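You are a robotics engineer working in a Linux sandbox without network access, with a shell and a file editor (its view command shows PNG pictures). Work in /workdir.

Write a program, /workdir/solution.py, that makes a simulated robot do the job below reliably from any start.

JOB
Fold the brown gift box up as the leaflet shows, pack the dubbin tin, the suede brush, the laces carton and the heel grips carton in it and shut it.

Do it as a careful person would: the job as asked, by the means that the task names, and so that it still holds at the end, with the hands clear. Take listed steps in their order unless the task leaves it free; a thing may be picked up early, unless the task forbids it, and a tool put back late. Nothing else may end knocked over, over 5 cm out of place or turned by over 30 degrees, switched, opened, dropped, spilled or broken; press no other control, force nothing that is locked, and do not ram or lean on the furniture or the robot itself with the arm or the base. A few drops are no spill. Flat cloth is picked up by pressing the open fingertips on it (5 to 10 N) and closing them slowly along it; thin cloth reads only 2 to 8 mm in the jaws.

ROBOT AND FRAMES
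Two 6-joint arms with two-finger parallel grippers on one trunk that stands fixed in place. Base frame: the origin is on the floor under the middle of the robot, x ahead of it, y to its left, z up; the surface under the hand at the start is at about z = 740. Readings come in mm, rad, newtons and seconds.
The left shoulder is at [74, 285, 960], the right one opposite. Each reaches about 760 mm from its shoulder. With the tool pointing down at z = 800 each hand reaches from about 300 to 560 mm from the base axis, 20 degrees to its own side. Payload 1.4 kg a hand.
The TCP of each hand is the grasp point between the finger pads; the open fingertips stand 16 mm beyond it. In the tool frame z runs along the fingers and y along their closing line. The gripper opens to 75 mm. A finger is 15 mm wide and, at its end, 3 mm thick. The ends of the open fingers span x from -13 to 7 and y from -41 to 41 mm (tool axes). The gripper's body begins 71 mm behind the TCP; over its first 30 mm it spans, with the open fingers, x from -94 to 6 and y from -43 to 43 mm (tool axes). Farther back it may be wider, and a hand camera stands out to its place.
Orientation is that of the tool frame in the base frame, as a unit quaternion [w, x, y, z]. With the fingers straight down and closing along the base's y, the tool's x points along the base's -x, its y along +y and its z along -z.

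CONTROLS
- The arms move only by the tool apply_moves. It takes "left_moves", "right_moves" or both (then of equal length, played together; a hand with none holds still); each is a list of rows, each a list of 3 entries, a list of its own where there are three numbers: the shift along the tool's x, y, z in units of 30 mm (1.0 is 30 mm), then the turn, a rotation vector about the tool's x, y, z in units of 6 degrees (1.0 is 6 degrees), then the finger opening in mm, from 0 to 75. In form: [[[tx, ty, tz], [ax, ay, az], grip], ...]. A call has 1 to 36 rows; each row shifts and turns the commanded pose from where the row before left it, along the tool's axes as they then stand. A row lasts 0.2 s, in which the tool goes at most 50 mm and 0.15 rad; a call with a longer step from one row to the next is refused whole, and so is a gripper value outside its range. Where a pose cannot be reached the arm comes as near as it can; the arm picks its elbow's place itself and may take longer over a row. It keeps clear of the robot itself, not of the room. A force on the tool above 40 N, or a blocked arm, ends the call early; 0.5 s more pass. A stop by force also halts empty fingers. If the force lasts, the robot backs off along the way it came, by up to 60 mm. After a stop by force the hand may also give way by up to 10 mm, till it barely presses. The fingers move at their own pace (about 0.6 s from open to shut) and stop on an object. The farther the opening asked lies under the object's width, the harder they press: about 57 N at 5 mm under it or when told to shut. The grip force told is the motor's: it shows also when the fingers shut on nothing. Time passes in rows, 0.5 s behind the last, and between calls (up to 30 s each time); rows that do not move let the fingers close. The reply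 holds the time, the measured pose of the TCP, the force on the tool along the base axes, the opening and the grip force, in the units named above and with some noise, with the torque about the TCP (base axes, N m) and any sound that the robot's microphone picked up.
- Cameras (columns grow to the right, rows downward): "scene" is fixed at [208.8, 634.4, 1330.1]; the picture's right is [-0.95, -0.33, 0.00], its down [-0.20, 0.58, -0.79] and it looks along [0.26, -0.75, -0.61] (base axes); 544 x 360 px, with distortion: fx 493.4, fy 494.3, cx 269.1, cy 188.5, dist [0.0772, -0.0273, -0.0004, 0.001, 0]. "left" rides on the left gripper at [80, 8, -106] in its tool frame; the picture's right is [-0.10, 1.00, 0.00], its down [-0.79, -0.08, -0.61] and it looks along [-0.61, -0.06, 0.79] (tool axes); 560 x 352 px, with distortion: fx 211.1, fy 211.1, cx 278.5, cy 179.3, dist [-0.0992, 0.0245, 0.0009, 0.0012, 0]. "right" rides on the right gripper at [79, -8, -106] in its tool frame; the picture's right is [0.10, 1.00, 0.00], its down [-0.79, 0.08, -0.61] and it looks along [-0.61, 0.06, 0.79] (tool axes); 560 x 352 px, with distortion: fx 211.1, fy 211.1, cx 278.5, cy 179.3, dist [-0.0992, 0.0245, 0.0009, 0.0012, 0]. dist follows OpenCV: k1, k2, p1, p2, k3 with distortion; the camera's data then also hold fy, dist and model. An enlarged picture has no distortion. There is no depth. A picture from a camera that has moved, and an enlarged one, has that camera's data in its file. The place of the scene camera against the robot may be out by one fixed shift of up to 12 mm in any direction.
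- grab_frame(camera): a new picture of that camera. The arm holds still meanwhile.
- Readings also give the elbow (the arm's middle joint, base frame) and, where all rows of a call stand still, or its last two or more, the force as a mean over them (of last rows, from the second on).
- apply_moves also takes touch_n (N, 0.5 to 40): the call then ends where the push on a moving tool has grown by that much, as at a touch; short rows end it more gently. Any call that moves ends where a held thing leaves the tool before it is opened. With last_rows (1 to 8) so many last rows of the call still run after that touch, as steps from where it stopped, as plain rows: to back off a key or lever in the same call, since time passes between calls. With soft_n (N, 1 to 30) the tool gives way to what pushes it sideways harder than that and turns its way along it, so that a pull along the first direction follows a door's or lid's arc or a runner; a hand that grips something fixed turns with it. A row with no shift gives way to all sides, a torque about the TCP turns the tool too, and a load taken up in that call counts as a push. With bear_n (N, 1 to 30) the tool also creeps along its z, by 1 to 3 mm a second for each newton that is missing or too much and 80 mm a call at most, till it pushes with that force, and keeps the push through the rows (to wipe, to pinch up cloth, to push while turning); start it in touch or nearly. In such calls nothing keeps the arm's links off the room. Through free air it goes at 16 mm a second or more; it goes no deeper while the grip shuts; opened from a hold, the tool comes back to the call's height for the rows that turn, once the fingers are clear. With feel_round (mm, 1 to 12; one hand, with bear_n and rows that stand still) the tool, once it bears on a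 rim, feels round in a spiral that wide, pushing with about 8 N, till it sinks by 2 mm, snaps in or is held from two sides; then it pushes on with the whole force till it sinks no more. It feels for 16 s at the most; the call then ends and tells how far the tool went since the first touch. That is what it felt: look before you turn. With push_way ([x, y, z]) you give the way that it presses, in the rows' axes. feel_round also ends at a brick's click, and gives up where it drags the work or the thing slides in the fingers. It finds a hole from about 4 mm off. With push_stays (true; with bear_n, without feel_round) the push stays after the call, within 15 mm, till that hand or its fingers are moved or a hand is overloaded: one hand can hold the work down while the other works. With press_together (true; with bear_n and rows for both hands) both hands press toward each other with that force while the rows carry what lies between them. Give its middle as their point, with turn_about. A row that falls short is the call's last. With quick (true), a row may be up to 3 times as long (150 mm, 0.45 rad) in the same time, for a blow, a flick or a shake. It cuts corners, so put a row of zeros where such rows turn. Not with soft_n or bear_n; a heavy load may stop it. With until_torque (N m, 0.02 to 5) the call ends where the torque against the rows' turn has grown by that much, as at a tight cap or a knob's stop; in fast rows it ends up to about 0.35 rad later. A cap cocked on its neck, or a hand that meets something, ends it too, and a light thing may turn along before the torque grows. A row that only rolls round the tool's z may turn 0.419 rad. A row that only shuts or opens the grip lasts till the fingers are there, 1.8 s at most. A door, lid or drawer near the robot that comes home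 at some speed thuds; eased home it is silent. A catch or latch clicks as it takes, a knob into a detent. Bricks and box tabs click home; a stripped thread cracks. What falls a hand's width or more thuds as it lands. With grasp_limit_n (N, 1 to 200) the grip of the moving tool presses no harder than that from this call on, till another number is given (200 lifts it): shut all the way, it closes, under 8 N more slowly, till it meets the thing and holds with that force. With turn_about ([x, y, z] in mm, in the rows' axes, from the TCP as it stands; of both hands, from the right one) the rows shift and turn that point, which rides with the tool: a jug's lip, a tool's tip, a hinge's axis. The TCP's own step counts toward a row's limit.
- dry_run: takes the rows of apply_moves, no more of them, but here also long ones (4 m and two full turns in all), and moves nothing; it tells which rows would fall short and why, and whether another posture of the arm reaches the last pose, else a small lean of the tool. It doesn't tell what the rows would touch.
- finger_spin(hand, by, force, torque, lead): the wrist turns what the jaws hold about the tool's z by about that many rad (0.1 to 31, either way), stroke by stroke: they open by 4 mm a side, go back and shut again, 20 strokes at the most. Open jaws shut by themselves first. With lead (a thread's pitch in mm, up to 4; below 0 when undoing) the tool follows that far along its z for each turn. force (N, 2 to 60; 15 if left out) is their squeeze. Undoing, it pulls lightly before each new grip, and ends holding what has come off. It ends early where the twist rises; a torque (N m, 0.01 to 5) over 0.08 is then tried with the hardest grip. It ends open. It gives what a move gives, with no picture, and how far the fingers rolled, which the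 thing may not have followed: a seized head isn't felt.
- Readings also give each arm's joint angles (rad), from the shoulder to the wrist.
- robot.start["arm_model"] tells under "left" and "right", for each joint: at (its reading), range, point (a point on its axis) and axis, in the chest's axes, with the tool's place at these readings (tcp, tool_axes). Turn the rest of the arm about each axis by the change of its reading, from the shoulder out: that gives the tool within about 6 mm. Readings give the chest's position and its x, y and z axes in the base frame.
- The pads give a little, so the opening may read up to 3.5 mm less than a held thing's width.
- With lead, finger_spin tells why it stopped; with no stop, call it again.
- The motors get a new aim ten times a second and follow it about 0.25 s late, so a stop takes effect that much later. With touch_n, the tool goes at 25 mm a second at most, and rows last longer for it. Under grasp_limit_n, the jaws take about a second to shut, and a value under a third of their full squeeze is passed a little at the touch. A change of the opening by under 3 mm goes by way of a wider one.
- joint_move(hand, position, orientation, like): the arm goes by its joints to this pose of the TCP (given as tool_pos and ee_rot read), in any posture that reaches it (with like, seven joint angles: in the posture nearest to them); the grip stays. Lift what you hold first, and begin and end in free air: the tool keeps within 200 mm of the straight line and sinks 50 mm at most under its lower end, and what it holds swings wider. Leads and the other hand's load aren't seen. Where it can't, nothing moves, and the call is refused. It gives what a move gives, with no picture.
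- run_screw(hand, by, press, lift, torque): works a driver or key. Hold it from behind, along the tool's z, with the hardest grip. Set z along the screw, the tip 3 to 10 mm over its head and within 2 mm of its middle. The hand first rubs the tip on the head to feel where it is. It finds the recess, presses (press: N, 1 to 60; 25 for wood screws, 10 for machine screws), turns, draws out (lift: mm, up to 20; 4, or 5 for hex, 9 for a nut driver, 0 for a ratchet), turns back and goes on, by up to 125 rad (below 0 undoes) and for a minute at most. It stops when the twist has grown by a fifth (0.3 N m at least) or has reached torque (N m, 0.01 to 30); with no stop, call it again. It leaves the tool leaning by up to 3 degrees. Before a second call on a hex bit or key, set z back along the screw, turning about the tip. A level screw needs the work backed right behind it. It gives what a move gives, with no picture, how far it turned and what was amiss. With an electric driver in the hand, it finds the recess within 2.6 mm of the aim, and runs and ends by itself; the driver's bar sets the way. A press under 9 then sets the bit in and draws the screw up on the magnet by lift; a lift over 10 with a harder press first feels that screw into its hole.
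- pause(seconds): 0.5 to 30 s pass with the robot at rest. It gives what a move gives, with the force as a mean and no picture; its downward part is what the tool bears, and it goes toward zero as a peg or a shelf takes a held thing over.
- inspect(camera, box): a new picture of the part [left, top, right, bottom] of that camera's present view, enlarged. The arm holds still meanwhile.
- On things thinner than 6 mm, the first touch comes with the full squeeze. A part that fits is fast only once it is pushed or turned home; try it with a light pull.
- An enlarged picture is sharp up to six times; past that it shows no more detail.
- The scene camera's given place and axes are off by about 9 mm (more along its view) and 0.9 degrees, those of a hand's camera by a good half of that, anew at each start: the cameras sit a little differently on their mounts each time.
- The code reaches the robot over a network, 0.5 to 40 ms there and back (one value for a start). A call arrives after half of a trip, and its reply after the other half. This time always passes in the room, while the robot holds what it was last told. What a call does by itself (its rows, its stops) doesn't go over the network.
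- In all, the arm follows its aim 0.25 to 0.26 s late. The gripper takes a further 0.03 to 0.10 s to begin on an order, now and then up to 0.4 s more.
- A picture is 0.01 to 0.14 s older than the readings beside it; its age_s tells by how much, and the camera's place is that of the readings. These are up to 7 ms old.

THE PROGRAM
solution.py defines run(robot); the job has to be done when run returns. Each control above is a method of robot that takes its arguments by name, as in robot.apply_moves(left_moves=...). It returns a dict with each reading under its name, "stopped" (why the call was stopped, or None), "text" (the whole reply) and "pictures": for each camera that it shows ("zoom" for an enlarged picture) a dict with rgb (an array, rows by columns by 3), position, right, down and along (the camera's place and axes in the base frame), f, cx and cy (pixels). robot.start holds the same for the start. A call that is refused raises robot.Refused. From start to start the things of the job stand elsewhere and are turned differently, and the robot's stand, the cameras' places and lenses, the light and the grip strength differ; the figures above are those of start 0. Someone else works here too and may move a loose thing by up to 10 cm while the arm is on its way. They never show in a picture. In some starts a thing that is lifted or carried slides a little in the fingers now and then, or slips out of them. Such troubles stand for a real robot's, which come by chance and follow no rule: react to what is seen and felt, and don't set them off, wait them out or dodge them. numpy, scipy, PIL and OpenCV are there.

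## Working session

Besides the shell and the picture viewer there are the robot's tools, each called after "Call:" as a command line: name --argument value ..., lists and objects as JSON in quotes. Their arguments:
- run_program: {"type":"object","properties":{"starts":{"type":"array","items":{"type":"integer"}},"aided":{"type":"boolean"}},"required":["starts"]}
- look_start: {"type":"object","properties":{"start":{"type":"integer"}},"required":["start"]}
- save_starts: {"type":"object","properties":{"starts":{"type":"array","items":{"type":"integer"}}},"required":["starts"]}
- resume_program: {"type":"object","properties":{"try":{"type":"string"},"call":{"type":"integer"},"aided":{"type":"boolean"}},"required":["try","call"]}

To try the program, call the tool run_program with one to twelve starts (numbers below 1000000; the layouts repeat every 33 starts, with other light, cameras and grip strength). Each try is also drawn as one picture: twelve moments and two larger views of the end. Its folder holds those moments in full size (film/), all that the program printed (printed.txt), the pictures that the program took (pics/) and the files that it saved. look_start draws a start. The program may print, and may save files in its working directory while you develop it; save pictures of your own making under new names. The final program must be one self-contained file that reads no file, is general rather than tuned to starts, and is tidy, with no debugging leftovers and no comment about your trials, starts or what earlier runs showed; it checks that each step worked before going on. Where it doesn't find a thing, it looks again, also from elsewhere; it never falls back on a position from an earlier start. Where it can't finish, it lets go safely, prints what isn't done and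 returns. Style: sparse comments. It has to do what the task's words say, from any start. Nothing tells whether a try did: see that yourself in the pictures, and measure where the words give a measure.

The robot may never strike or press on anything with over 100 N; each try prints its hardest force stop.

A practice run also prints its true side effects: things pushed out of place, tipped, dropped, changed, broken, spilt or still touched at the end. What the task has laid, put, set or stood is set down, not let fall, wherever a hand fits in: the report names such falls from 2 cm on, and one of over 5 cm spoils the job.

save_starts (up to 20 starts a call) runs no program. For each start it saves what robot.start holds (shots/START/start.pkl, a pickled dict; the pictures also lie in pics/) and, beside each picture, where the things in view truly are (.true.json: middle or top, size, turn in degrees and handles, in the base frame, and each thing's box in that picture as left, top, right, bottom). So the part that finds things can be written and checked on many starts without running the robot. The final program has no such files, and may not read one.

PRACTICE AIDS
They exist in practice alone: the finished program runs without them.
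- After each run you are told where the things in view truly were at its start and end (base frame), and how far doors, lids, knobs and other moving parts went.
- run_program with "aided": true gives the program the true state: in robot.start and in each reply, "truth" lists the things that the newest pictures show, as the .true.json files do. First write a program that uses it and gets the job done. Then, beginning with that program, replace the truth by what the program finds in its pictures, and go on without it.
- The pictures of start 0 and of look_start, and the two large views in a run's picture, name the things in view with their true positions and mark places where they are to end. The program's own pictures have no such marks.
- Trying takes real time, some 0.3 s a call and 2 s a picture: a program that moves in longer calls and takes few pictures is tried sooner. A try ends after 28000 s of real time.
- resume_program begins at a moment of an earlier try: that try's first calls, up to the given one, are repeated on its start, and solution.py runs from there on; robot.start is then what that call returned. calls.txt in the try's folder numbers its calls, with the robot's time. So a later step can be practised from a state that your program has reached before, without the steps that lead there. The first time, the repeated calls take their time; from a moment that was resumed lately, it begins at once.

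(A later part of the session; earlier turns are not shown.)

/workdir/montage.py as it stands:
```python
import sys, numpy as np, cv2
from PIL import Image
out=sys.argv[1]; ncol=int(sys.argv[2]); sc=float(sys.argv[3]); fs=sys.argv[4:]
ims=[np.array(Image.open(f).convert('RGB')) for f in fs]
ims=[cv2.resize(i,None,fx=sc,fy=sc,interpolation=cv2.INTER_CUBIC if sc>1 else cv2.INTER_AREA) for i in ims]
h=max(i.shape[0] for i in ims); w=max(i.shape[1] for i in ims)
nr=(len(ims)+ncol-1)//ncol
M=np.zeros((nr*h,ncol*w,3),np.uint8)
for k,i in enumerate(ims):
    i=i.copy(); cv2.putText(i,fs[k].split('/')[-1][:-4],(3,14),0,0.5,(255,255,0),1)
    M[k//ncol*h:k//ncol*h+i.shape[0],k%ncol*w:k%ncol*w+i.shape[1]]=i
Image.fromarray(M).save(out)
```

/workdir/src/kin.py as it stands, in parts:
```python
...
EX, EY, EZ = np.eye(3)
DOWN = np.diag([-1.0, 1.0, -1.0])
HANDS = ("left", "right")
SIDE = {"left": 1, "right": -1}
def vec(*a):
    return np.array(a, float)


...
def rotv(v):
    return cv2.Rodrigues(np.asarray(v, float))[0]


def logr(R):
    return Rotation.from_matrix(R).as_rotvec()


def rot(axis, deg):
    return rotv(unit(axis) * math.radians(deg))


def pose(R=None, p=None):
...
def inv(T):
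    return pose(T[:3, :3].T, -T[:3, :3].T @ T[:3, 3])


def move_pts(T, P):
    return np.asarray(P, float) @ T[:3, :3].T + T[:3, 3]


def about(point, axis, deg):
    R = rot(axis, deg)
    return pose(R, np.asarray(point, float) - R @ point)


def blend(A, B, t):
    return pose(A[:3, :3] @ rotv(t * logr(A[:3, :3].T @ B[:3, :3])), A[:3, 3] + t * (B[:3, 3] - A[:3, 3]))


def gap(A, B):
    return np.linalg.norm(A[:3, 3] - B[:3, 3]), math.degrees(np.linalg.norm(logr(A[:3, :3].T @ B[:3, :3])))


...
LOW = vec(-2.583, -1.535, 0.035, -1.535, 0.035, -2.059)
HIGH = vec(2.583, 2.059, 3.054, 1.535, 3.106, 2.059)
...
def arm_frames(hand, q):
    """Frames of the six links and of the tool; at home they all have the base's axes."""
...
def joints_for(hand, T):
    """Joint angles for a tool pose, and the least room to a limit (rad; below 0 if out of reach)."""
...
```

View /workdir/tmp/m.png

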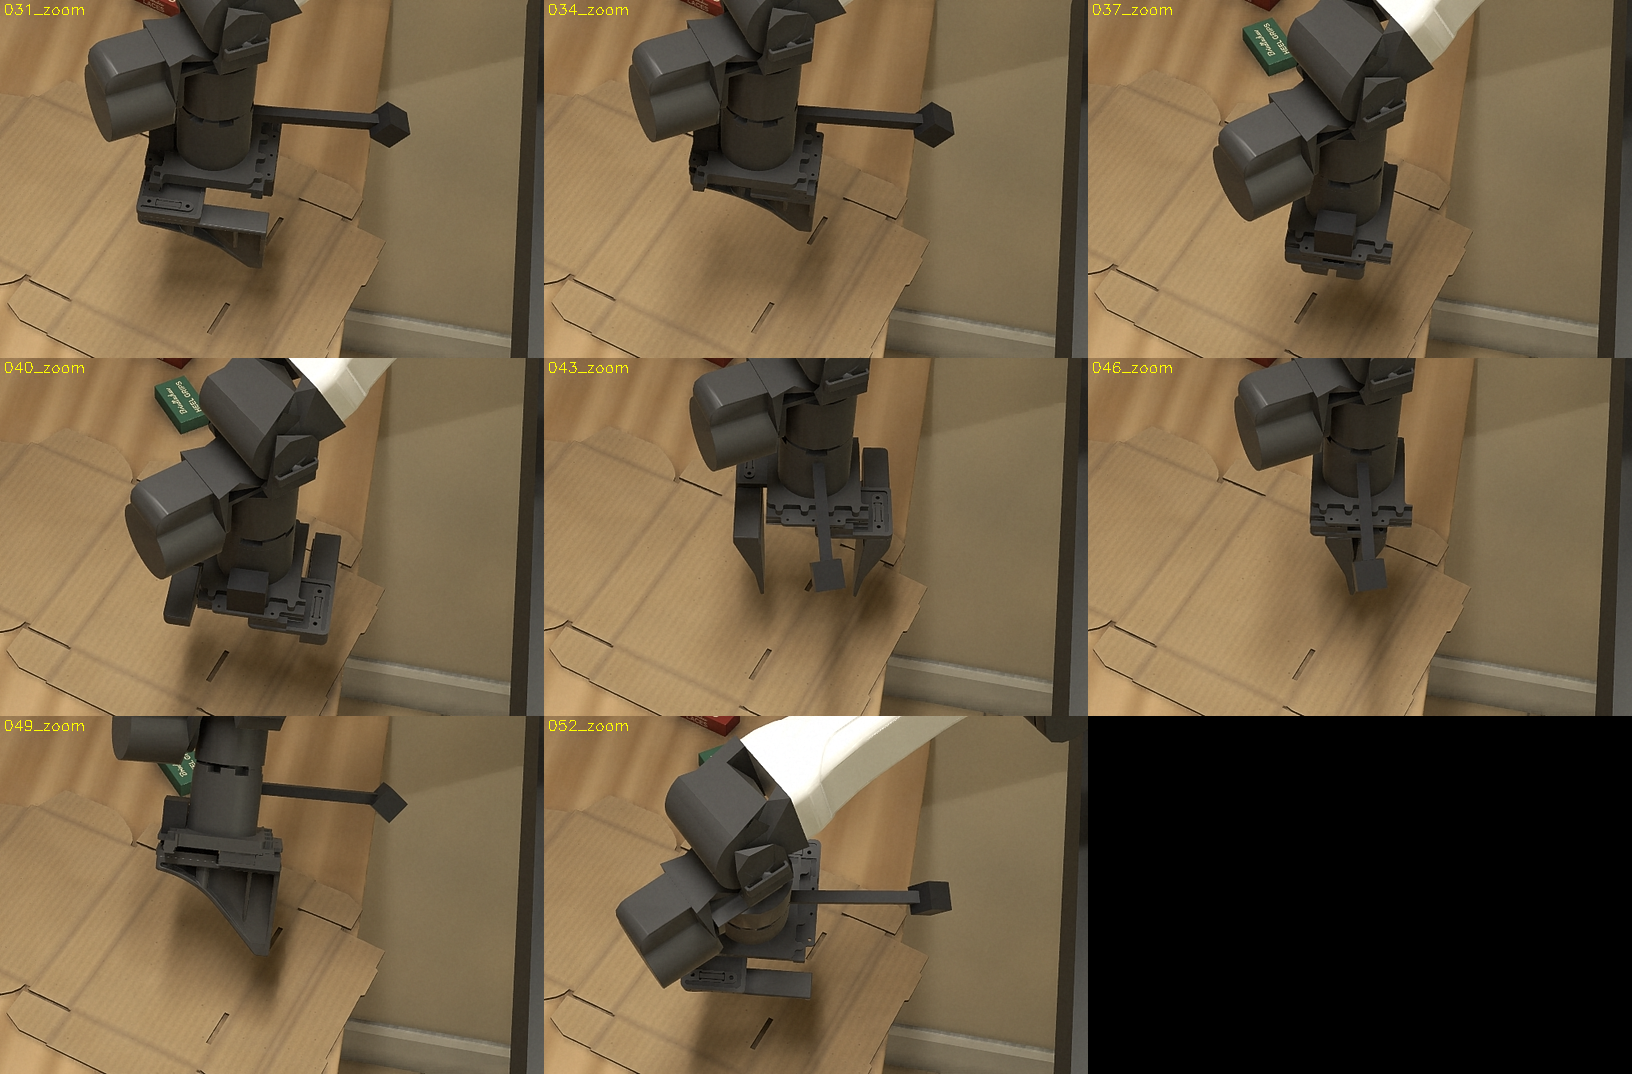

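```bash
cd /workdir; cat > dev.py <<'EOF'
"""Development harness: logs every call."""
import pickle, atexit, time
import numpy as np
np.set_printoptions(precision=1,suppress=True,linewidth=170)
class Logged:
    def __init__(s,robot):
        s.r=robot; s.start=robot.start; s.Refused=robot.Refused; s.log=[('start',{},robot.start,None)]; s.extra=None; s.n=0
    def __getattr__(s,name):
        f=getattr(s.r,name)
        def call(**kw):
            s.n+=1
            r=f(**kw)
            s.log.append((name,kw,r,s.extra() if s.extra else None)); return r
        return call
    def save(s): pickle.dump(s.log,open('log.pkl','wb'))
EOF
cat > tmp/t2.py <<'EOF'
import sys; sys.path.insert(0,'/workdir')
from dev import *
def rd(r,h):
    q=r[h+'_ee_rot']; return pose(Rotation.from_quat([q[1],q[2],q[3],q[0]]).as_matrix(),r[h+'_tool_pos'])
def rows(A,B,g,n):
    out=[];P=A
    for i in range(n):
        Q=blend(A,B,(i+1)/n); D=inv(P)@Q
        out.append([list(D[:3,3]/30),list(np.degrees(logr(D[:3,:3]))/6),g]);P=Q
    return out
def run(robot):
    robot=Logged(robot)
    r=robot.start; C={h:rd(r,h) for h in HANDS}
    robot.extra=lambda:dict(C)
    def go(h,B,g=75,**kw):
        nonlocal r
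        d,a=gap(C[h],B); n=int(max(3,d/25,a/6))+1
        rr=rows(C[h],B,g,n); C[h]=B
        r=robot.apply_moves(**{h+'_moves':rr},**kw)
        if r['stopped'] or 'short' in r['text']: print(r['text'])
    rng=np.random.default_rng(1)
    b=[t for t in r['truth'] if t['name']=='brown gift box'][0]
    c=np.array(b['centre'])
    home={h:pose(DOWN,(330,SIDE[h]*330,950)) for h in HANDS}
    for h in HANDS: go(h,home[h])
    robot.grab_frame(camera='scene')
    for h in HANDS:
        k=0
        while k<14:
            R=rotv(np.radians([rng.uniform(-30,30),rng.uniform(-30,20),0]))@rot(EZ,rng.uniform(-70,70))@DOWN
            T=pose(R,c+(rng.uniform(-80,60),rng.uniform(-60,100)*SIDE[h],rng.uniform(50,170)))
            q,m=joints_for(h,T)
            if m<0.15: continue
            k+=1
            go(h,T,75 if k%3 else 0); robot.grab_frame(camera=h)
            if k<3: robot.inspect(camera=h,box=[140,90,420,266])
        go(h,pose(DOWN,C[h][:3,3]*(1,1,0)+(0,0,930)));go(h,home[h])
    robot.save()
EOF
cat src/kin.py tmp/t2.py > solution.py
```

```text
(no output)
```

Call:
run_program --starts '[4,5]' --aided true

```text
start 4: the program ran to its end; ended at 86 s after 67 calls; force stops 0; side effects: none; picture: runs/006_start4/film.png
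truly, at the start (base frame, mm): brown gift box middle [369.0, -44.0, 741.0], turned -91.0 degrees; dubbin tin middle [432.0, 230.0, 751.0], turned 20.0 degrees; brown gift box inside top [370.0, -44.0, 743.0], turned -91.0 degrees; suede brush middle [327.0, 188.0, 753.0], turned 8.0 degrees; laces carton middle [494.0, -262.0, 749.0], turned 38.0 degrees; heel grips carton middle [277.0, -295.0, 749.0], turned 24.0 degrees; brown gift box right front ear middle [275.0, -165.0, 741.0], turned to -0.0 degrees (shut 90.0, open 0.0); brown gift box right side middle [366.0, -168.0, 741.0], turned to 0.0 degrees (shut 90.0, open 0.0); brown gift box front wall middle [279.0, -43.0, 741.0], turned to -0.0 degrees (shut 90.0, open 0.0); brown gift box wall top middle [255.0, -42.0, 741.0], turned to -0.0 degrees (shut 90.0, open 0.0); brown gift box inner wall middle [230.0, -41.0, 741.0], turned to 0.0 degrees (shut 90.0, open 0.0); brown gift box left front ear middle [280.0, 80.0, 741.0], turned to -0.0 degrees (shut 90.0, open 0.0); brown gift box right back ear middle [455.0, -169.0, 741.0], turned to 0.0 degrees (shut 90.0, open 0.0); brown gift box left side middle [371.0, 79.0, 741.0], turned to 0.0 degrees (shut 90.0, open 0.0); brown gift box back wall middle [458.0, -46.0, 741.0], turned to -0.0 degrees (shut 90.0, open 0.0); brown gift box left back ear middle [460.0, 77.0, 741.0], turned to 0.0 degrees (shut 90.0, open 0.0)
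truly, at the end (base frame, mm): brown gift box middle [369.0, -44.0, 741.0], turned -91.0 degrees; dubbin tin middle [432.0, 230.0, 751.0], turned 20.0 degrees; brown gift box inside top [370.0, -44.0, 743.0], turned -91.0 degrees; suede brush middle [327.0, 188.0, 753.0], turned 8.0 degrees; laces carton middle [494.0, -262.0, 749.0], turned 38.0 degrees; heel grips carton middle [277.0, -295.0, 749.0], turned 24.0 degrees; toe stop middle [435.0, 362.0, 769.0], turned -90.0 degrees; parts board middle [413.0, 417.0, 759.0], turned -90.0 degrees; brown gift box right side middle [366.0, -168.0, 741.0], turned to 0.0 degrees (shut 90.0, open 0.0); brown gift box right front ear middle [275.0, -165.0, 741.0], turned to -0.0 degrees (shut 90.0, open 0.0); red skate truck middle [514.0, 417.0, 771.0], turned -90.0 degrees; brown gift box right back ear middle [455.0, -169.0, 741.0], turned to 0.0 degrees (shut 90.0, open 0.0); brown gift box left front ear middle [280.0, 80.0, 741.0], turned to -0.0 degrees (shut 90.0, open 0.0); brown gift box left side middle [371.0, 79.0, 741.0], turned to 0.0 degrees (shut 90.0, open 0.0); brown gift box right lid wing middle [542.0, -161.0, 741.0], turned to 0.0 degrees (shut 90.0, open 0.0); brown gift box left back ear middle [460.0, 77.0, 741.0], turned to 0.0 degrees (shut 90.0, open 0.0)
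truly, parts that move: brown gift box right front ear turns from 90 (shut) to 0 (open) degrees: -0 at the start, -0 to -0 on the way, -0 at the end; brown gift box right side turns from 90 (shut) to 0 (open) degrees: 0 at the start, 0 to 0 on the way, 0 at the end; brown gift box front wall turns from 90 (shut) to 0 (open) degrees: -0 at the start, -0 to -0 on the way, -0 at the end; brown gift box wall top turns from 90 (shut) to 0 (open) degrees: -0 at the start, -0 to -0 on the way, -0 at the end; brown gift box inner wall turns from 90 (shut) to 0 (open) degrees: 0 at the start, 0 to 0 on the way, 0 at the end; brown gift box left front ear turns from 90 (shut) to 0 (open) degrees: -0 at the start, -0 to -0 on the way, -0 at the end; brown gift box right back ear turns from 90 (shut) to 0 (open) degrees: 0 at the start, 0 to 0 on the way, 0 at the end; brown gift box left side turns from 90 (shut) to 0 (open) degrees: 0 at the start, 0 to 0 on the way, 0 at the end

start 5: the program ran to its end; ended at 93 s after 67 calls; force stops 0; side effects: none; picture: runs/006_start5/film.png
truly, at the start (base frame, mm): brown gift box middle [339.0, -106.0, 741.0], turned -96.0 degrees; dubbin tin middle [208.0, 100.0, 751.0], turned 80.0 degrees; brown gift box inside top [341.0, -106.0, 743.0], turned -96.0 degrees; suede brush middle [339.0, 124.0, 753.0], turned -13.0 degrees; laces carton middle [310.0, -318.0, 749.0], turned -164.0 degrees; heel grips carton middle [412.0, -336.0, 749.0], turned 19.0 degrees; brown gift box right side middle [326.0, -229.0, 741.0], turned to 0.0 degrees (shut 90.0, open 0.0); brown gift box right front ear middle [235.0, -219.0, 741.0], turned to -0.0 degrees (shut 90.0, open 0.0); brown gift box right back ear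 middle [414.0, -238.0, 741.0], turned to 0.0 degrees (shut 90.0, open 0.0); brown gift box left front ear middle [262.0, 26.0, 741.0], turned to -0.0 degrees (shut 90.0, open 0.0); brown gift box left side middle [352.0, 16.0, 741.0], turned to 0.0 degrees (shut 90.0, open 0.0); brown gift box front wall middle [250.0, -97.0, 741.0], turned to -0.0 degrees (shut 90.0, open 0.0); brown gift box wall top middle [225.0, -94.0, 741.0], turned to -0.0 degrees (shut 90.0, open 0.0); brown gift box back wall middle [428.0, -116.0, 741.0], turned to -0.0 degrees (shut 90.0, open 0.0); brown gift box inner wall middle [201.0, -91.0, 741.0], turned to 0.0 degrees (shut 90.0, open 0.0); brown gift box right lid wing middle [502.0, -238.0, 741.0], turned to 0.0 degrees (shut 90.0, open 0.0)
truly, at the end (base frame, mm): brown gift box middle [339.0, -106.0, 741.0], turned -96.0 degrees; dubbin tin middle [208.0, 100.0, 751.0], turned 80.0 degrees; brown gift box inside top [341.0, -106.0, 743.0], turned -96.0 degrees; suede brush middle [339.0, 124.0, 753.0], turned -13.0 degrees; laces carton middle [310.0, -318.0, 749.0], turned -164.0 degrees; heel grips carton middle [412.0, -336.0, 749.0], turned 19.0 degrees; toe stop middle [385.0, 312.0, 769.0], turned -90.0 degrees; thumb nut middle [323.0, 312.0, 756.0], turned -90.0 degrees; skate wheel middle [242.0, 327.0, 776.0], turned 0.0 degrees; yellow cone cushion middle [323.0, 367.0, 754.0], turned -90.0 degrees; skate wheel middle [242.0, 407.0, 776.0], turned 0.0 degrees; parts board middle [363.0, 367.0, 759.0], turned -90.0 degrees; blue barrel cushion middle [323.0, 422.0, 754.0], turned -90.0 degrees; brown gift box right side middle [326.0, -229.0, 741.0], turned to 0.0 degrees (shut 90.0, open 0.0); brown gift box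 right back ear middle [414.0, -238.0, 741.0], turned to 0.0 degrees (shut 90.0, open 0.0); brown gift box right front ear middle [235.0, -219.0, 741.0], turned to -0.0 degrees (shut 90.0, open 0.0)
truly, parts that move: brown gift box right side turns from 90 (shut) to 0 (open) degrees: 0 at the start, 0 to 0 on the way, 0 at the end; brown gift box right front ear turns from 90 (shut) to 0 (open) degrees: -0 at the start, -0 to -0 on the way, -0 at the end; brown gift box right back ear turns from 90 (shut) to 0 (open) degrees: 0 at the start, 0 to 0 on the way, 0 at the end; brown gift box left front ear turns from 90 (shut) to 0 (open) degrees: -0 at the start, -0 to -0 on the way, -0 at the end; brown gift box left side turns from 90 (shut) to 0 (open) degrees: 0 at the start, 0 to 0 on the way, 0 at the end; brown gift box front wall turns from 90 (shut) to 0 (open) degrees: -0 at the start, -0 to -0 on the way, -0 at the end; brown gift box wall top turns from 90 (shut) to 0 (open) degrees: -0 at the start, -0 to -0 on the way, -0 at the end; brown gift box back wall turns from 90 (shut) to 0 (open) degrees: -0 at the start, -0 to -0 on the way, -0 at the end
```

```bash
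cd /workdir; ls runs; cat > tmp/id.py <<'EOF'
import sys; sys.path.insert(0,'src')
from kin import *
import pickle
np.set_printoptions(precision=2,suppress=True,linewidth=170)
def jac(h,q):
    F=arm_frames(h,q); s=SIDE[h]; ax=(-s*EZ,EY,EY,EY,s*EX,s*EZ); p=F[-1][:3,3]
    return np.array([np.r_[np.cross(f[:3,:3]@a,(p-f[:3,3])/1000),f[:3,:3]@a] for f,a in zip(F,ax)]).T
for run in sys.argv[1:]:
  L=pickle.load(open(run+'/log.pkl','rb'))
  for h in HANDS:
    E=[];Tq=[];D=[];prev=None
    for n,kw,r,C in L:
        if n=='apply_moves' and h+'_moves' in kw:
            q=np.array(r[h+'_joint angles'])[[0,1,3,4,5,6]]; qc,_=joints_for(h,C[h])
            tau=jac(h,q).T@np.r_[r[h+'_ft_force'],r[h+'_ft_torque']]
            if prev is not None: E.append(qc-q);Tq.append(tau);D.append(qc-prev)
            prev=qc
    E,Tq,D=map(np.array,(E,Tq,D))
    print(run,h)
    if h=='right' and run==sys.argv[1]:
        for e,t,d in zip(E,Tq,D): print(np.degrees(e),t,np.sign(d).astype(int))
    print('kp',-(E*Tq).sum(0)/(E*E).sum(0),'band',np.degrees(np.median(E*np.sign(D),0)))
EOF
python3 tmp/id.py $(ls -d runs/* | tail -2)
```

```text
003_start5
004_start7
005_start10
006_start4
006_start5
runs/006_start4 left
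kp [ 39.39 -38.33  90.3  -49.51  -0.55   1.66] band [0.3  1.19 0.95 1.68 1.5  1.53]
runs/006_start4 right
[ 0.2   1.36 -1.61 -0.15 -1.66 -1.1 ] [0.77 1.23 2.99 2.17 0.14 0.2 ] [ 1  1 -1 -1 -1 -1]
[ 0.35 -0.09  0.53 -0.88  1.02  2.46] [-0.37 -0.52 -1.32 -0.76  0.07  0.09] [ 1 -1  1 -1  1  1]
[-0.32  0.95 -0.62  2.25  0.78 -2.14] [ 0.63  0.69  2.45  2.05 -0.19 -0.26] [-1  1 -1  1  1 -1]
[ 0.51 -1.33  0.91 -2.72 -1.3   1.26] [-0.74 -0.65 -2.23 -1.45  0.38  0.19] [ 1 -1  1 -1 -1  1]
[ 0.31 -0.11 -1.17  1.64  1.23 -1.57] [ 0.48  1.18  1.96  1.05 -0.04 -0.08] [ 1  1 -1  1  1 -1]
[-0.23 -1.05  0.48 -0.63  0.9   1.44] [ 0.07 -0.24 -1.73 -1.27 -0.13  0.2 ] [-1 -1  1 -1  1  1]
[ 0.28  1.49 -1.42 -0.47 -1.6  -1.17] [-0.09  0.46  2.33  1.85  0.06 -0.29] [ 1  1 -1 -1 -1 -1]
[-0.18 -1.58  1.08 -1.16 -0.82 -1.28] [-0.25 -0.83 -2.6  -1.55  0.16  0.01] [-1 -1  1 -1 -1 -1]
[ 0.25  1.05 -1.01  1.48 -1.26  2.11] [-0.23  0.95  2.79  2.07  0.44 -0.45] [ 1  1 -1  1  1  1]
[ 0.2  -1.78  1.36 -1.88  1.22 -2.36] [ 0.32 -0.4  -2.12 -1.63 -0.1   0.22] [ 1 -1  1 -1  1 -1]
[-0.36  1.03  0.46 -0.65 -2.83 -1.5 ] [ 0.15 -0.67 -0.51  0.05 -0.17  0.16] [-1  1  1 -1 -1 -1]
[ 0.38  1.4  -1.18  2.56  1.4   2.79] [-0.93  1.42  2.78  2.06  0.24 -0.41] [ 1  1 -1  1  1  1]
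[ 0.38 -1.52  1.11  0.83  1.85  0.35] [ 0.39 -0.94 -2.42 -1.79  0.06  0.28] [ 1 -1  1  1  1 -1]
[-0.36  0.97 -0.94  1.83 -1.91 -2.56] [ 1.05  0.94  2.53  1.76 -0.22  0.18] [-1  1  1 -1 -1 -1]
[ 0.16 -1.02 -1.28  2.11  1.82  1.88] [-0.22  0.99  0.39 -0.33  0.12 -0.06] [ 1 -1 -1  1  1  1]
[-0.36 -1.31  0.83 -0.23  0.1  -1.56] [ 0.07 -0.65 -2.2  -1.47 -0.15  0.05] [-1 -1  1 -1  0 -1]
kp [ 39.26 -25.5  112.47 -36.75   0.57   1.98] band [0.31 1.18 1.04 1.02 1.27 1.57]
runs/006_start5 left
kp [ 28.06 -30.77 113.21 -40.76   2.11   5.56] band [0.4  1.53 1.15 1.66 1.72 1.73]
runs/006_start5 right
kp [ 43.53 -29.58 117.64 -26.41   0.8    2.58] band [0.34 1.18 0.89 1.4  1.23 1.92]
```

```bash
cd /workdir; cat > src/model.py <<'EOF'


# ---------------------------------------------------------------- the box

# Box frame: origin under the middle of the base, x toward the lid, y to the left, z up.
TABLE, CARD = 740.0, 2.6


def mirrored(half):
    return half + [(u, -v) for u, v in half[::-1]]


# name: parent, a point of the crease, its axis, outline on the flat blank
PANELS = {
    "base": (None, (0, 0), (0, 0), mirrored([(67.5, 101.5), (-67.5, 101.5)])),
    "front": ("base", (-67.5, 0), (0, 1), mirrored([(-67.5, 101.5), (-110.5, 101.5)])),
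    "rim": ("front", (-110.5, 0), (0, 1), mirrored([(-110.5, 97.8), (-117.4, 97.5)])),
    "inner": ("rim", (-117.4, 0), (0, 1), mirrored([(-117.4, 97.5), (-156.4, 94.5), (-156.4, 72.5), (-159.4, 70.5),
                                                    (-159.4, 39.5), (-156.4, 37.2)])),
    "back": ("base", (67.5, 0), (0, -1), mirrored([(110.5, 100.2), (67.5, 100.2)])),
    "lid": ("back", (110.5, 0), (0, -1), mirrored([(235.5, 97), (110.5, 97)])),
    "flap": ("lid", (235.5, 0), (0, -1), mirrored([(269.5, 80.1), (235.5, 90.8)])),
}
for _s in (1, -1):
    for _name, _parent, _point, _axis, _outline in (
            ("side", "base", (0, 101.5), (_s, 0), [(64.2, 101.5), (64.2, 142.6), (-64.2, 142.6), (-64.2, 101.5)]),
            ("front ear", ("side", _s), (-64.2, 123), (0, 1),
             [(-64.2, 103.5), (-64.2, 141.1), (-99.5, 141.1), (-118.7, 130.7), (-118.7, 103.5)]),
            ("back ear", ("side", _s), (64.2, 123), (0, -1),
             [(64.2, 103.5), (113.7, 103.5), (113.7, 130.6), (94.2, 141.1), (64.2, 141.1)]),
            ("wing", "lid", (173, 97), (_s, 0),
             [(228, 97), (214, 130.8), (154, 130.8), (140, 124), (130, 117.3), (122.6, 110.5), (118, 103.7),
              (116.3, 97)])):
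        PANELS[_name, _s] = (_parent, (_point[0], _point[1] * _s), _axis, [(u, v * _s) for u, v in _outline][::_s])
SLOTS = [[(-57.7, 37.2 * s), (-57.7, 73.5 * s), (-62.5, 73.5 * s), (-62.5, 37.2 * s)] for s in (1, -1)]


def panel_pose(name, angles):
    """Takes points of the flat blank to where the folds (degrees) put that panel, in the box frame."""
    parent, point, axis, _ = PANELS[name]
    if parent is None:
        return np.eye(4)
    return panel_pose(parent, angles) @ about((*point, CARD / 2), (*axis, 0), angles.get(name, 0.0))


# ---------------------------------------------------------------- pictures

class View:
    def __init__(self, pic):
        self.rgb = pic["rgb"]
        u, _, vt = np.linalg.svd(np.array([pic["right"], pic["down"], pic["along"]], float).T)
        self.T = pose(u @ vt, pic["position"])
        self.f = vec(pic["f"], pic.get("fy", pic["f"]))
        self.c = vec(pic["cx"], pic["cy"])
        self.dist = np.array(pic.get("dist", np.zeros(5)), float)
        self.size = vec(self.rgb.shape[1], self.rgb.shape[0])

    def pixels(self, P, T=None):
        T = self.T if T is None else T
        d = (np.asarray(P, float) - T[:3, 3]) @ T[:3, :3]
        z = np.maximum(d[..., 2], 1e-3)
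        x, y = d[..., 0] / z, d[..., 1] / z
        k1, k2, p1, p2, _ = self.dist
        r2 = np.minimum(x * x + y * y, 4.0)
        k = 1 + k1 * r2 + k2 * r2 * r2
        return np.stack([x * k + 2 * p1 * x * y + p2 * (r2 + 2 * x * x),
                         y * k + p1 * (r2 + 2 * y * y) + 2 * p2 * x * y], -1) * self.f + self.c

    def rays(self, px):
        d = (np.asarray(px, float) - self.c) / self.f
        x, y = d[..., 0], d[..., 1]
        k1, k2, p1, p2, _ = self.dist
        for _ in range(12 if k1 else 0):
            r2 = x * x + y * y
            k = 1 + k1 * r2 + k2 * r2 * r2
            x, y = ((d[..., 0] - 2 * p1 * x * y - p2 * (r2 + 2 * x * x)) / k,
                    (d[..., 1] - p1 * (r2 + 2 * y * y) - 2 * p2 * x * y) / k)
        return np.stack([x, y, np.ones_like(x)], -1) @ self.T[:3, :3].T

    def on_level(self, px, z):
        d = self.rays(px)
        return self.T[:3, 3] + d * ((z - self.T[2, 3]) / d[..., 2])[..., None]

    def inside(self, px, margin=0):
        return ((px > margin) & (px < self.size - 1 - margin)).all(-1)
EOF
cat >> dev.py <<'EOF'
def true_box(truth,pose,rot,EZ):
    b=[t for t in truth if t['name']=='brown gift box']
    if not b: return None
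    b=b[0]
    return pose(rot(EZ,b['yaw']+90),(b['centre'][0],b['centre'][1],740))
EOF
cat > tmp/ov.py <<'EOF'
import sys,pickle; sys.path.insert(0,'.')
exec(open('src/kin.py').read()+open('src/model.py').read())
from dev import *
from PIL import Image
L=pickle.load(open(sys.argv[1]+'/log.pkl','rb'))
B=true_box(L[0][2]['truth'],pose,rot,EZ)
ims=[]
for n,kw,r,C in L:
    if n in('grab_frame','inspect') and kw['camera']!='scene':
        v=View(list(r['pictures'].values())[0]); im=v.rgb.copy()
        for nm,(_,_,_,o) in PANELS.items():
            o=np.array(o+o[:1]); P=np.concatenate([np.linspace(a,b,8) for a,b in zip(o[:-1],o[1:])])
            px=v.pixels(move_pts(B,np.c_[P,np.full(len(P),CARD)]))
            cv2.polylines(im,[np.clip(px*16,-1e5,1e5).astype(np.int32)],False,(0,255,255),1,cv2.LINE_AA,4)
        ims.append(im[:350,:556])
ims=ims[0:6]+ims[16:22]
Image.fromarray(np.vstack([np.hstack(ims[i*3:i*3+3]) for i in range(4)])).save('tmp/m.png')
EOF
python3 tmp/ov.py runs/006_start4
```

```text
(no output)
```

View /workdir/tmp/m.png

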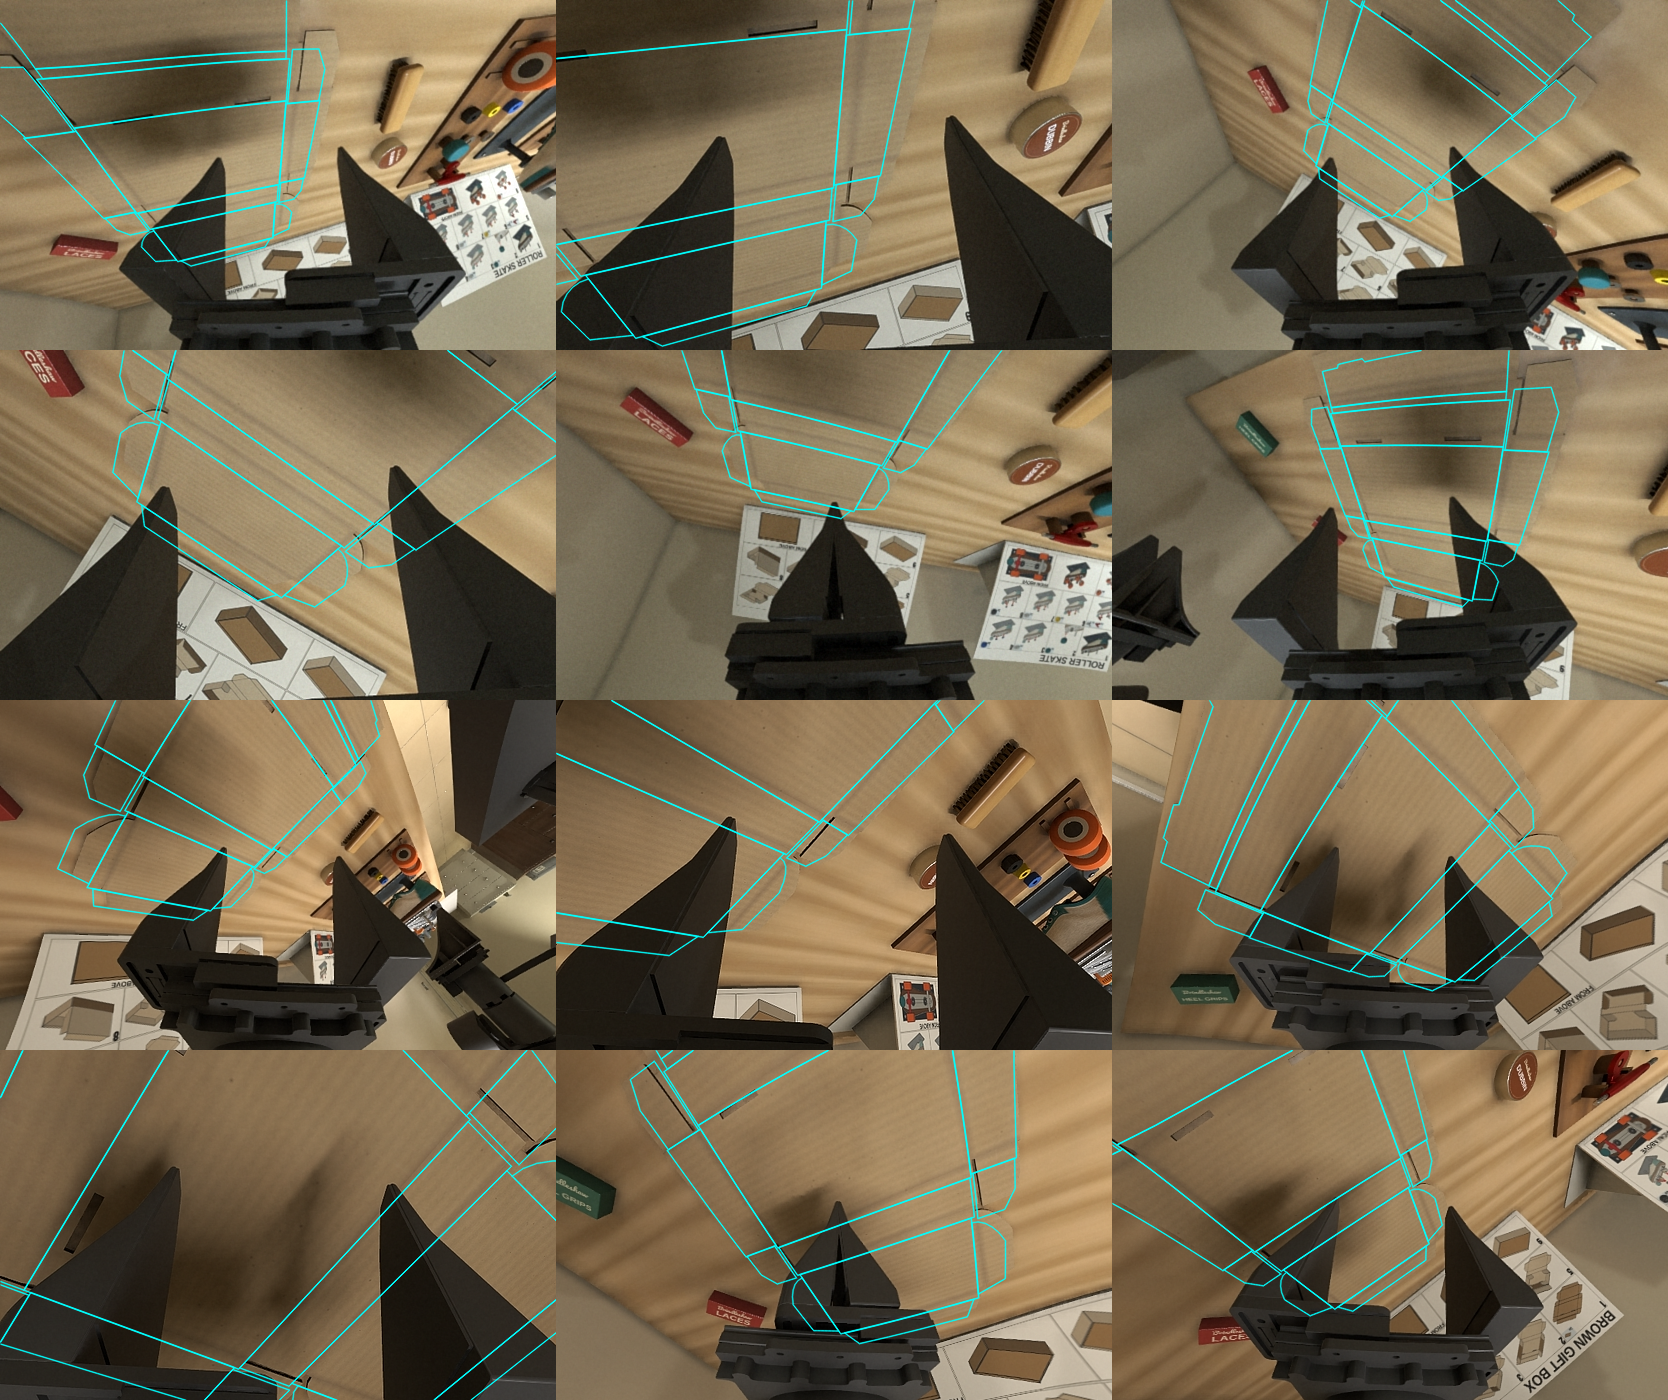

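```bash
cd /workdir; cat > tmp/id2.py <<'EOF'
import sys; sys.path.insert(0,'src')
from kin import *
import pickle
np.set_printoptions(precision=2,suppress=True,linewidth=170)
def jac(h,q):
    F=arm_frames(h,q); s=SIDE[h]; ax=(-s*EZ,EY,EY,EY,s*EX,s*EZ); p=F[-1][:3,3]
    return np.array([np.r_[np.cross(f[:3,:3]@a,(p-f[:3,3])/1000),f[:3,:3]@a] for f,a in zip(F,ax)]).T
D=[]
for run in sys.argv[1:]:
  L=pickle.load(open(run+'/log.pkl','rb'))
  for h in HANDS:
    for n,kw,r,C in L:
        if n=='apply_moves' and h+'_moves' in kw:
            q=np.array(r[h+'_joint angles'])[[0,1,3,4,5,6]]; qc,_=joints_for(h,C[h])
            D.append((jac(h,q),qc-q,np.r_[r[h+'_ft_force'],r[h+'_ft_torque']]))
def res(x,mode):
    K=x[:6]; out=[]
    for J,e,w in D:
        tau=-K*e
        if mode==0: F=np.linalg.lstsq(J[:3].T,tau,rcond=None)[0]
        if mode==1: F=np.linalg.solve(J[:3,:3].T,tau[:3])
        if mode==2: F=(np.linalg.solve(J@J.T+np.diag([x[6]**2]*3+[x[7]**2]*3),J@tau))[:3]
        out.append(F-w[:3])
    return np.ravel(out)
for mode in (0,1,2):
    s=least_squares(res,[80,80,80,10,10,10,.01,1.],args=(mode,),loss='soft_l1'); print(mode,s.x,np.std(s.fun),np.std([w[:3] for _,_,w in D]))
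EOF
python3 tmp/id2.py runs/006_start4 runs/006_start5
```

```text
0 [ 25.08  13.64 187.46   2.34  -2.57   7.86   0.01   1.  ] 1.8302954099201936 4.7588084569188585
1 [22.38 -6.43 80.17 10.   10.   10.    0.01  1.  ] 2.492651219915478 4.7588084569188585
2 [74.63 62.42 76.74  5.65  6.91 -2.75  0.12 -0.02] 1.3608374109854924 4.7588084569188585
```

```bash
cd /workdir; cat > src/motion.py <<'EOF'


# ---------------------------------------------------------------- motion

STIFF = vec(80, 80, 80, 10, 10, 10)                 # N m / rad
STICK = np.radians([0.3, 1.15, 1.0, 1.5, 1.4, 1.7])  # lag of each joint behind its aim, from friction
TIP = 16.0


class Trouble(Exception):
    pass


def jacobian(hand, q, point):
    s = SIDE[hand]
    axes = (-s * EZ, EY, EY, EY, s * EX, s * EZ)
    return np.array([np.cross(F[:3, :3] @ a, point - F[:3, 3]) for F, a in zip(arm_frames(hand, q), axes)]).T


class Step:
    """One row: the tool's pose, the opening, and the force that the tool is to exert at a point of it."""

    def __init__(self, T, grip, force=(0, 0, 0), at=(0, 0, TIP)):
        self.T, self.grip, self.force, self.at = T, float(grip), np.array(force, float), np.array(at, float)

    def toward(self, other, t):
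        return Step(blend(self.T, other.T, t), self.grip + t * (other.grip - self.grip),
                    self.force + t * (other.force - self.force), self.at + t * (other.at - self.at))


class Arm:
    def __init__(self, hand, reading):
        self.hand = hand
        self.update(reading)
        self.aim = self.read.copy()
        self.goal = Step(self.read.copy(), min(self.width, 75))
        self.q_goal = self.q.copy()
        self.way = np.zeros(6)

    def update(self, r):
        h = self.hand
        w, x, y, z = r[h + "_ee_rot"]
        self.q = np.array(r[h + "_joint angles"])[[0, 1, 3, 4, 5, 6]]
        self.read = pose(Rotation.from_quat([x, y, z, w]).as_matrix(), r[h + "_tool_pos"])
        self.width = r[h + "_gripper_width"]
        self.force = np.array(r[h + "_ft_force"])

    def aim_for(self, step):
        """The pose to command so that friction and the wanted force leave the tool at the step's pose."""
        q, _ = joints_for(self.hand, step.T)
        self.way = np.clip(self.way + (q - self.q_goal) / math.radians(0.12), -1, 1)
        self.q_goal, self.goal = q, step
        load = jacobian(self.hand, q, move_pts(step.T, step.at)).T @ step.force / 1000
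        return arm_frames(self.hand, np.clip(q + STICK * self.way + load / STIFF, LOW + 0.01, HIGH - 0.01))[-1]


class Rig:
    def __init__(self, robot):
        self.robot = robot
        self.arm = {h: Arm(h, robot.start) for h in HANDS}
        self.last = robot.start

    def play(self, left=None, right=None, **options):
        paths = {h: p for h, p in (("left", left), ("right", right)) if p}
        count = max(len(p) for p in paths.values())
        rows = {h: [] for h in paths}
        for k in range(count):
            steps = {h: p[min(k, len(p) - 1)] for h, p in paths.items()}
            aims = {h: self.arm[h].aim_for(s) for h, s in steps.items()}
            parts = max(math.ceil(max(d / 48, a / 8.3, 0.01)) for d, a in (gap(self.arm[h].aim, aims[h]) for h in paths))
            for h in paths:
                arm = self.arm[h]
                first = arm.aim
                for i in range(parts):
                    T = blend(first, aims[h], (i + 1) / parts)
                    D = inv(arm.aim) @ T
                    rows[h].append([(D[:3, 3] / 30).tolist(), (np.degrees(logr(D[:3, :3])) / 6).tolist(), steps[h].grip])
                    arm.aim = T
        for k in range(0, len(rows[h]), 36):
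            self.last = self.robot.apply_moves(**{h + "_moves": r[k:k + 36] for h, r in rows.items()}, **options)
            for arm in self.arm.values():
                arm.update(self.last)
            if self.last["stopped"]:
                raise Trouble(self.last["stopped"])
        return self.last

    def line(self, hand, *steps, speed=30.0, turn=6.0):
        """Rows from the arm's present goal through the steps."""
        out, a = [], self.arm[hand].goal
        for b in steps:
            d, ang = gap(a.T, b.T)
            n = math.ceil(max(d / speed, ang / turn, np.linalg.norm(b.force - a.force) / 4, 1))
            out += [a.toward(b, (i + 1) / n) for i in range(n)]
            a = b
        return out

    def go(self, hand, *steps, **pace):
        return self.play(**{hand: self.line(hand, *steps, **pace)})
EOF
cat >> dev.py <<'EOF'
SHORT={'left side':'Ls','right side':'Rs','left front ear':'Lfe','right front ear':'Rfe','left back ear':'Lbe','right back ear':'Rbe','front wall':'fw','wall top':'wt','inner wall':'iw','back wall':'bw','lid':'lid','lid flap':'flap','left lid wing':'Lw','right lid wing':'Rw'}
def tsum(r):
    out=[]
    for t in r.get('truth') or []:
        n=t['name']
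        if n=='brown gift box': out.append(f"box{[int(x) for x in t['centre']]}y{t['yaw']+90:.0f}t{t['tilt']}")
        elif n.startswith('brown') and 'now' in t and abs(t['now'])>0.5: out.append(f"{SHORT[n[15:]]}={t['now']:.0f}")
    return ' '.join(out)
EOF
cat > tmp/head.py <<'EOF'
import sys; sys.path.insert(0,'/workdir')
from dev import *
def run(robot):
    robot=Logged(robot); rig=Rig(robot)
    robot.extra=lambda:{h:(a.aim.copy(),a.goal.T.copy()) for h,a in rig.arm.items()}
    try: exp(robot,rig)
    except Trouble as e: print('TROUBLE',e)
    finally: robot.save()
def show(rig,h,tag='',cam=None,box=(170,100,390,240)):
    a=rig.arm[h]
    r=rig.robot.inspect(camera=cam or h,box=list(box)) if box else rig.robot.grab_frame(camera=cam or h)
    print(rig.robot.n,tag,'err',a.read[:3,3]-a.goal.T[:3,3],np.degrees(logr(a.read[:3,:3]@a.goal.T[:3,:3].T)),'F',a.force,'w',a.width,tsum(r))
def tool(R,p,at=(0,0,TIP)):
    return pose(R,np.array(p,float)-R@np.array(at,float))
EOF
cat > tmp/e.py <<'EOF'
def exp(robot,rig):
    B=true_box(robot.start['truth'],pose,rot,EZ); RB=B[:3,:3]
    def S(R,p,g,F=(0,0,0),at=(0,0,TIP)): return Step(B@tool(R,p,at),g,RB@np.array(F,float),at)
    RL=rot(EX,-15)@DOWN
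    RR=rot(EX,20)@DOWN; w=50; at=(0,-w/2,TIP)
    rig.play(left=rig.line('left',S(RL,(0,50,100),0),S(RL,(0,50,20),0)),right=rig.line('right',S(RR,(0,-160,100),w,at=at),S(RR,(0,-160,20),w,at=at)))
    show(rig,'left','hover');show(rig,'right','hover')
    rig.go('left',S(RL,(0,50,2.6),0),S(RL,(0,50,2.6),0,(0,0,-10)),speed=6);show(rig,'left','hold')
    rig.go('right',S(RR,(0,-160,0),w,at=at),S(RR,(0,-160,0),w,(0,0,-2),at),speed=6);show(rig,'right','down')
    rig.go('right',S(RR,(0,-142,0),w,(0,1,-1),at),S(RR,(0,-140,0),w,(0,4,-1),at),speed=4);show(rig,'right','push')
    for a in (10,20,40,60,80,100):
        p=(0,-101.5-39*math.cos(math.radians(a)),39*math.sin(math.radians(a)))
        rig.go('right',S(RR,p,w,(0,3 if a<30 else 1,0.5),at),speed=3);show(rig,'right',f'arc{a}')
    rig.go('right',S(RR,(0,-150,60),w,at=at),speed=8);show(rig,'right','off')
    robot.pause(seconds=10);show(rig,'right','later')
EOF
cat > b.sh <<'EOF'
cd /workdir; cat src/kin.py src/model.py src/motion.py tmp/head.py tmp/e.py > solution.py; python3 -m py_compile solution.py
EOF
cat > last.sh <<'EOF'
cd /workdir; d=$(ls -dt runs/* | head -1); echo $d; cat $d/printed.txt | cut -c1-250; python3 montage.py tmp/m.png ${1:-4} ${2:-0.7} $(ls $d/pics/*.png | grep -v /000_)
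EOF
sh b.sh
```

```text
(no output)
```

Call:
run_program --starts '[4]' --aided true

```text
start 4: the program ran to its end; ended at 29 s after 25 calls; force stops 0; side effects: gift is still touched; picture: runs/007_start4/film.png
truly, at the start (base frame, mm): brown gift box middle [369.0, -44.0, 741.0], turned -91.0 degrees; dubbin tin middle [432.0, 230.0, 751.0], turned 20.0 degrees; brown gift box inside top [370.0, -44.0, 743.0], turned -91.0 degrees; suede brush middle [327.0, 188.0, 753.0], turned 8.0 degrees; laces carton middle [494.0, -262.0, 749.0], turned 38.0 degrees; heel grips carton middle [277.0, -295.0, 749.0], turned 24.0 degrees; brown gift box right front ear middle [275.0, -165.0, 741.0], turned to -0.0 degrees (shut 90.0, open 0.0); brown gift box right side middle [366.0, -168.0, 741.0], turned to 0.0 degrees (shut 90.0, open 0.0); brown gift box front wall middle [279.0, -43.0, 741.0], turned to -0.0 degrees (shut 90.0, open 0.0); brown gift box wall top middle [255.0, -42.0, 741.0], turned to -0.0 degrees (shut 90.0, open 0.0); brown gift box inner wall middle [230.0, -41.0, 741.0], turned to 0.0 degrees (shut 90.0, open 0.0); brown gift box left front ear middle [280.0, 80.0, 741.0], turned to -0.0 degrees (shut 90.0, open 0.0); brown gift box right back ear middle [455.0, -169.0, 741.0], turned to 0.0 degrees (shut 90.0, open 0.0); brown gift box left side middle [371.0, 79.0, 741.0], turned to 0.0 degrees (shut 90.0, open 0.0); brown gift box back wall middle [458.0, -46.0, 741.0], turned to -0.0 degrees (shut 90.0, open 0.0); brown gift box left back ear middle [460.0, 77.0, 741.0], turned to 0.0 degrees (shut 90.0, open 0.0)
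truly, at the end (base frame, mm): brown gift box middle [369.0, -44.0, 741.0], turned -91.0 degrees; dubbin tin middle [432.0, 230.0, 751.0], turned 20.0 degrees; brown gift box inside top [370.0, -44.0, 743.0], turned -91.0 degrees; suede brush middle [327.0, 188.0, 753.0], turned 8.0 degrees; laces carton middle [494.0, -262.0, 749.0], turned 38.0 degrees; heel grips carton middle [277.0, -295.0, 749.0], turned 24.0 degrees; brown gift box left side middle [371.0, 79.0, 741.0], turned to 0.0 degrees (shut 90.0, open 0.0); brown gift box right side middle [366.0, -168.0, 742.0], turned to 1.1 degrees (shut 90.0, open 0.0); brown gift box front wall middle [279.0, -43.0, 741.0], turned to 0.0 degrees (shut 90.0, open 0.0); brown gift box back wall middle [458.0, -46.0, 741.0], turned to 0.0 degrees (shut 90.0, open 0.0); brown gift box left front ear middle [280.0, 80.0, 742.0], turned to 0.0 degrees (shut 90.0, open 0.0); brown gift box left back ear middle [460.0, 77.0, 741.0], turned to 0.0 degrees (shut 90.0, open 0.0); brown gift box right front ear middle [275.0, -165.0, 742.0], turned to 0.0 degrees (shut 90.0, open 0.0); brown gift box wall top middle [255.0, -42.0, 742.0], turned to -0.0 degrees (shut 90.0, open 0.0); brown gift box right back ear middle [455.0, -169.0, 742.0], turned to 0.0 degrees (shut 90.0, open 0.0); brown gift box inner wall middle [230.0, -42.0, 742.0], turned to -0.0 degrees (shut 90.0, open 0.0)
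truly, parts that move: brown gift box right front ear turns from 90 (shut) to 0 (open) degrees: -0 at the start, -0 to -0 on the way, 0 at the end; brown gift box right side turns from 90 (shut) to 0 (open) degrees: 0 at the start, 0 to 1.1 on the way, 1.1 at the end; brown gift box front wall turns from 90 (shut) to 0 (open) degrees: -0 at the start, -0 to -0 on the way, 0 at the end; brown gift box wall top turns from 90 (shut) to 0 (open) degrees: -0 at the start, -0 to -0 on the way, -0 at the end; brown gift box inner wall turns from 90 (shut) to 0 (open) degrees: 0 at the start, 0 to 0 on the way, -0 at the end; brown gift box left front ear turns from 90 (shut) to 0 (open) degrees: -0 at the start, -0 to -0 on the way, 0 at the end; brown gift box right back ear turns from 90 (shut) to 0 (open) degrees: 0 at the start, 0 to 0 on the way, 0 at the end; brown gift box left side turns from 90 (shut) to 0 (open) degrees: 0 at the start, 0 to 0 on the way, 0 at the end
2 hover err [-4.6  1.  -1.7] [ 0.1  0.9 -1.1] F [-0.1 -0.6  0.6] w 0.0 box[369, -44, 741]y-1t0
3 hover err [-0.7 -0.1 -3.2] [ 0.4 -0.4  1.1] F [1.1 0.3 2.6] w 50.0 box[369, -44, 741]y-1t0
5 hold err [-1.1 -0.1  1.1] [-0.6 -0.2 -1.3] F [-0.2  0.2 14.2] w 0.0 box[369, -44, 741]y-1t0
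7 down err [-0.5 -0.2 -1. ] [ 0.5 -0.4  1.1] F [-0.4  0.7  7.5] w 50.0 box[369, -44, 741]y-1t0
9 push err [ 3.5 -0.8 -0.7] [-0.9 -0.6 -0.9] F [-6.8 -6.2  5.1] w 50.4 box[369, -44, 741]y-1t0
11 arc10 err [1.7 4.2 1.2] [ 0.3  0.3 -0.9] F [ 0.2 -1.1 -4.4] w 50.0 box[369, -44, 741]y-1t0 Rs=1
13 arc20 err [1.3 8.6 2.2] [ 1.2  0.5 -1.3] F [ 0.5 -1.6 -4.5] w 50.0 box[369, -44, 741]y-1t0 Rs=1
15 arc40 err [-0.9  3.4  0.8] [ 0.5  0.8 -1.1] F [ 0.2 -1.9 -4.6] w 50.0 box[369, -44, 741]y-1t0 Rs=1
17 arc60 err [-1.3  2.8  0.5] [ 0.3  0.8 -1.2] F [-0.1 -1.  -4.6] w 50.0 box[369, -44, 741]y-1t0 Rs=1
19 arc80 err [-1.9  2.6  1.5] [ 0.3  0.9 -1. ] F [-0.4 -1.8 -4.2] w 50.0 box[369, -44, 741]y-1t0 Rs=1
21 arc100 err [5.6 5.2 1.9] [ 0.7 -0.7 -1.2] F [-6.5 -2.8  0.9] w 50.0 box[369, -44, 741]y-1t0 Rs=1
23 off err [-5.9 -1.4 -1.2] [0.7 1.2 1. ] F [ 7.1  1.7 -2. ] w 50.0 box[369, -44, 741]y-1t0 Rs=1
25 later err [-5.9 -1.4 -1.2] [0.7 1.2 1. ] F [ 7.1  1.7 -2. ] w 50.0 box[369, -44, 741]y-1t0 Rs=1
```

```bash
cd /workdir; sh last.sh >/dev/null
```

```text
(no output)
```

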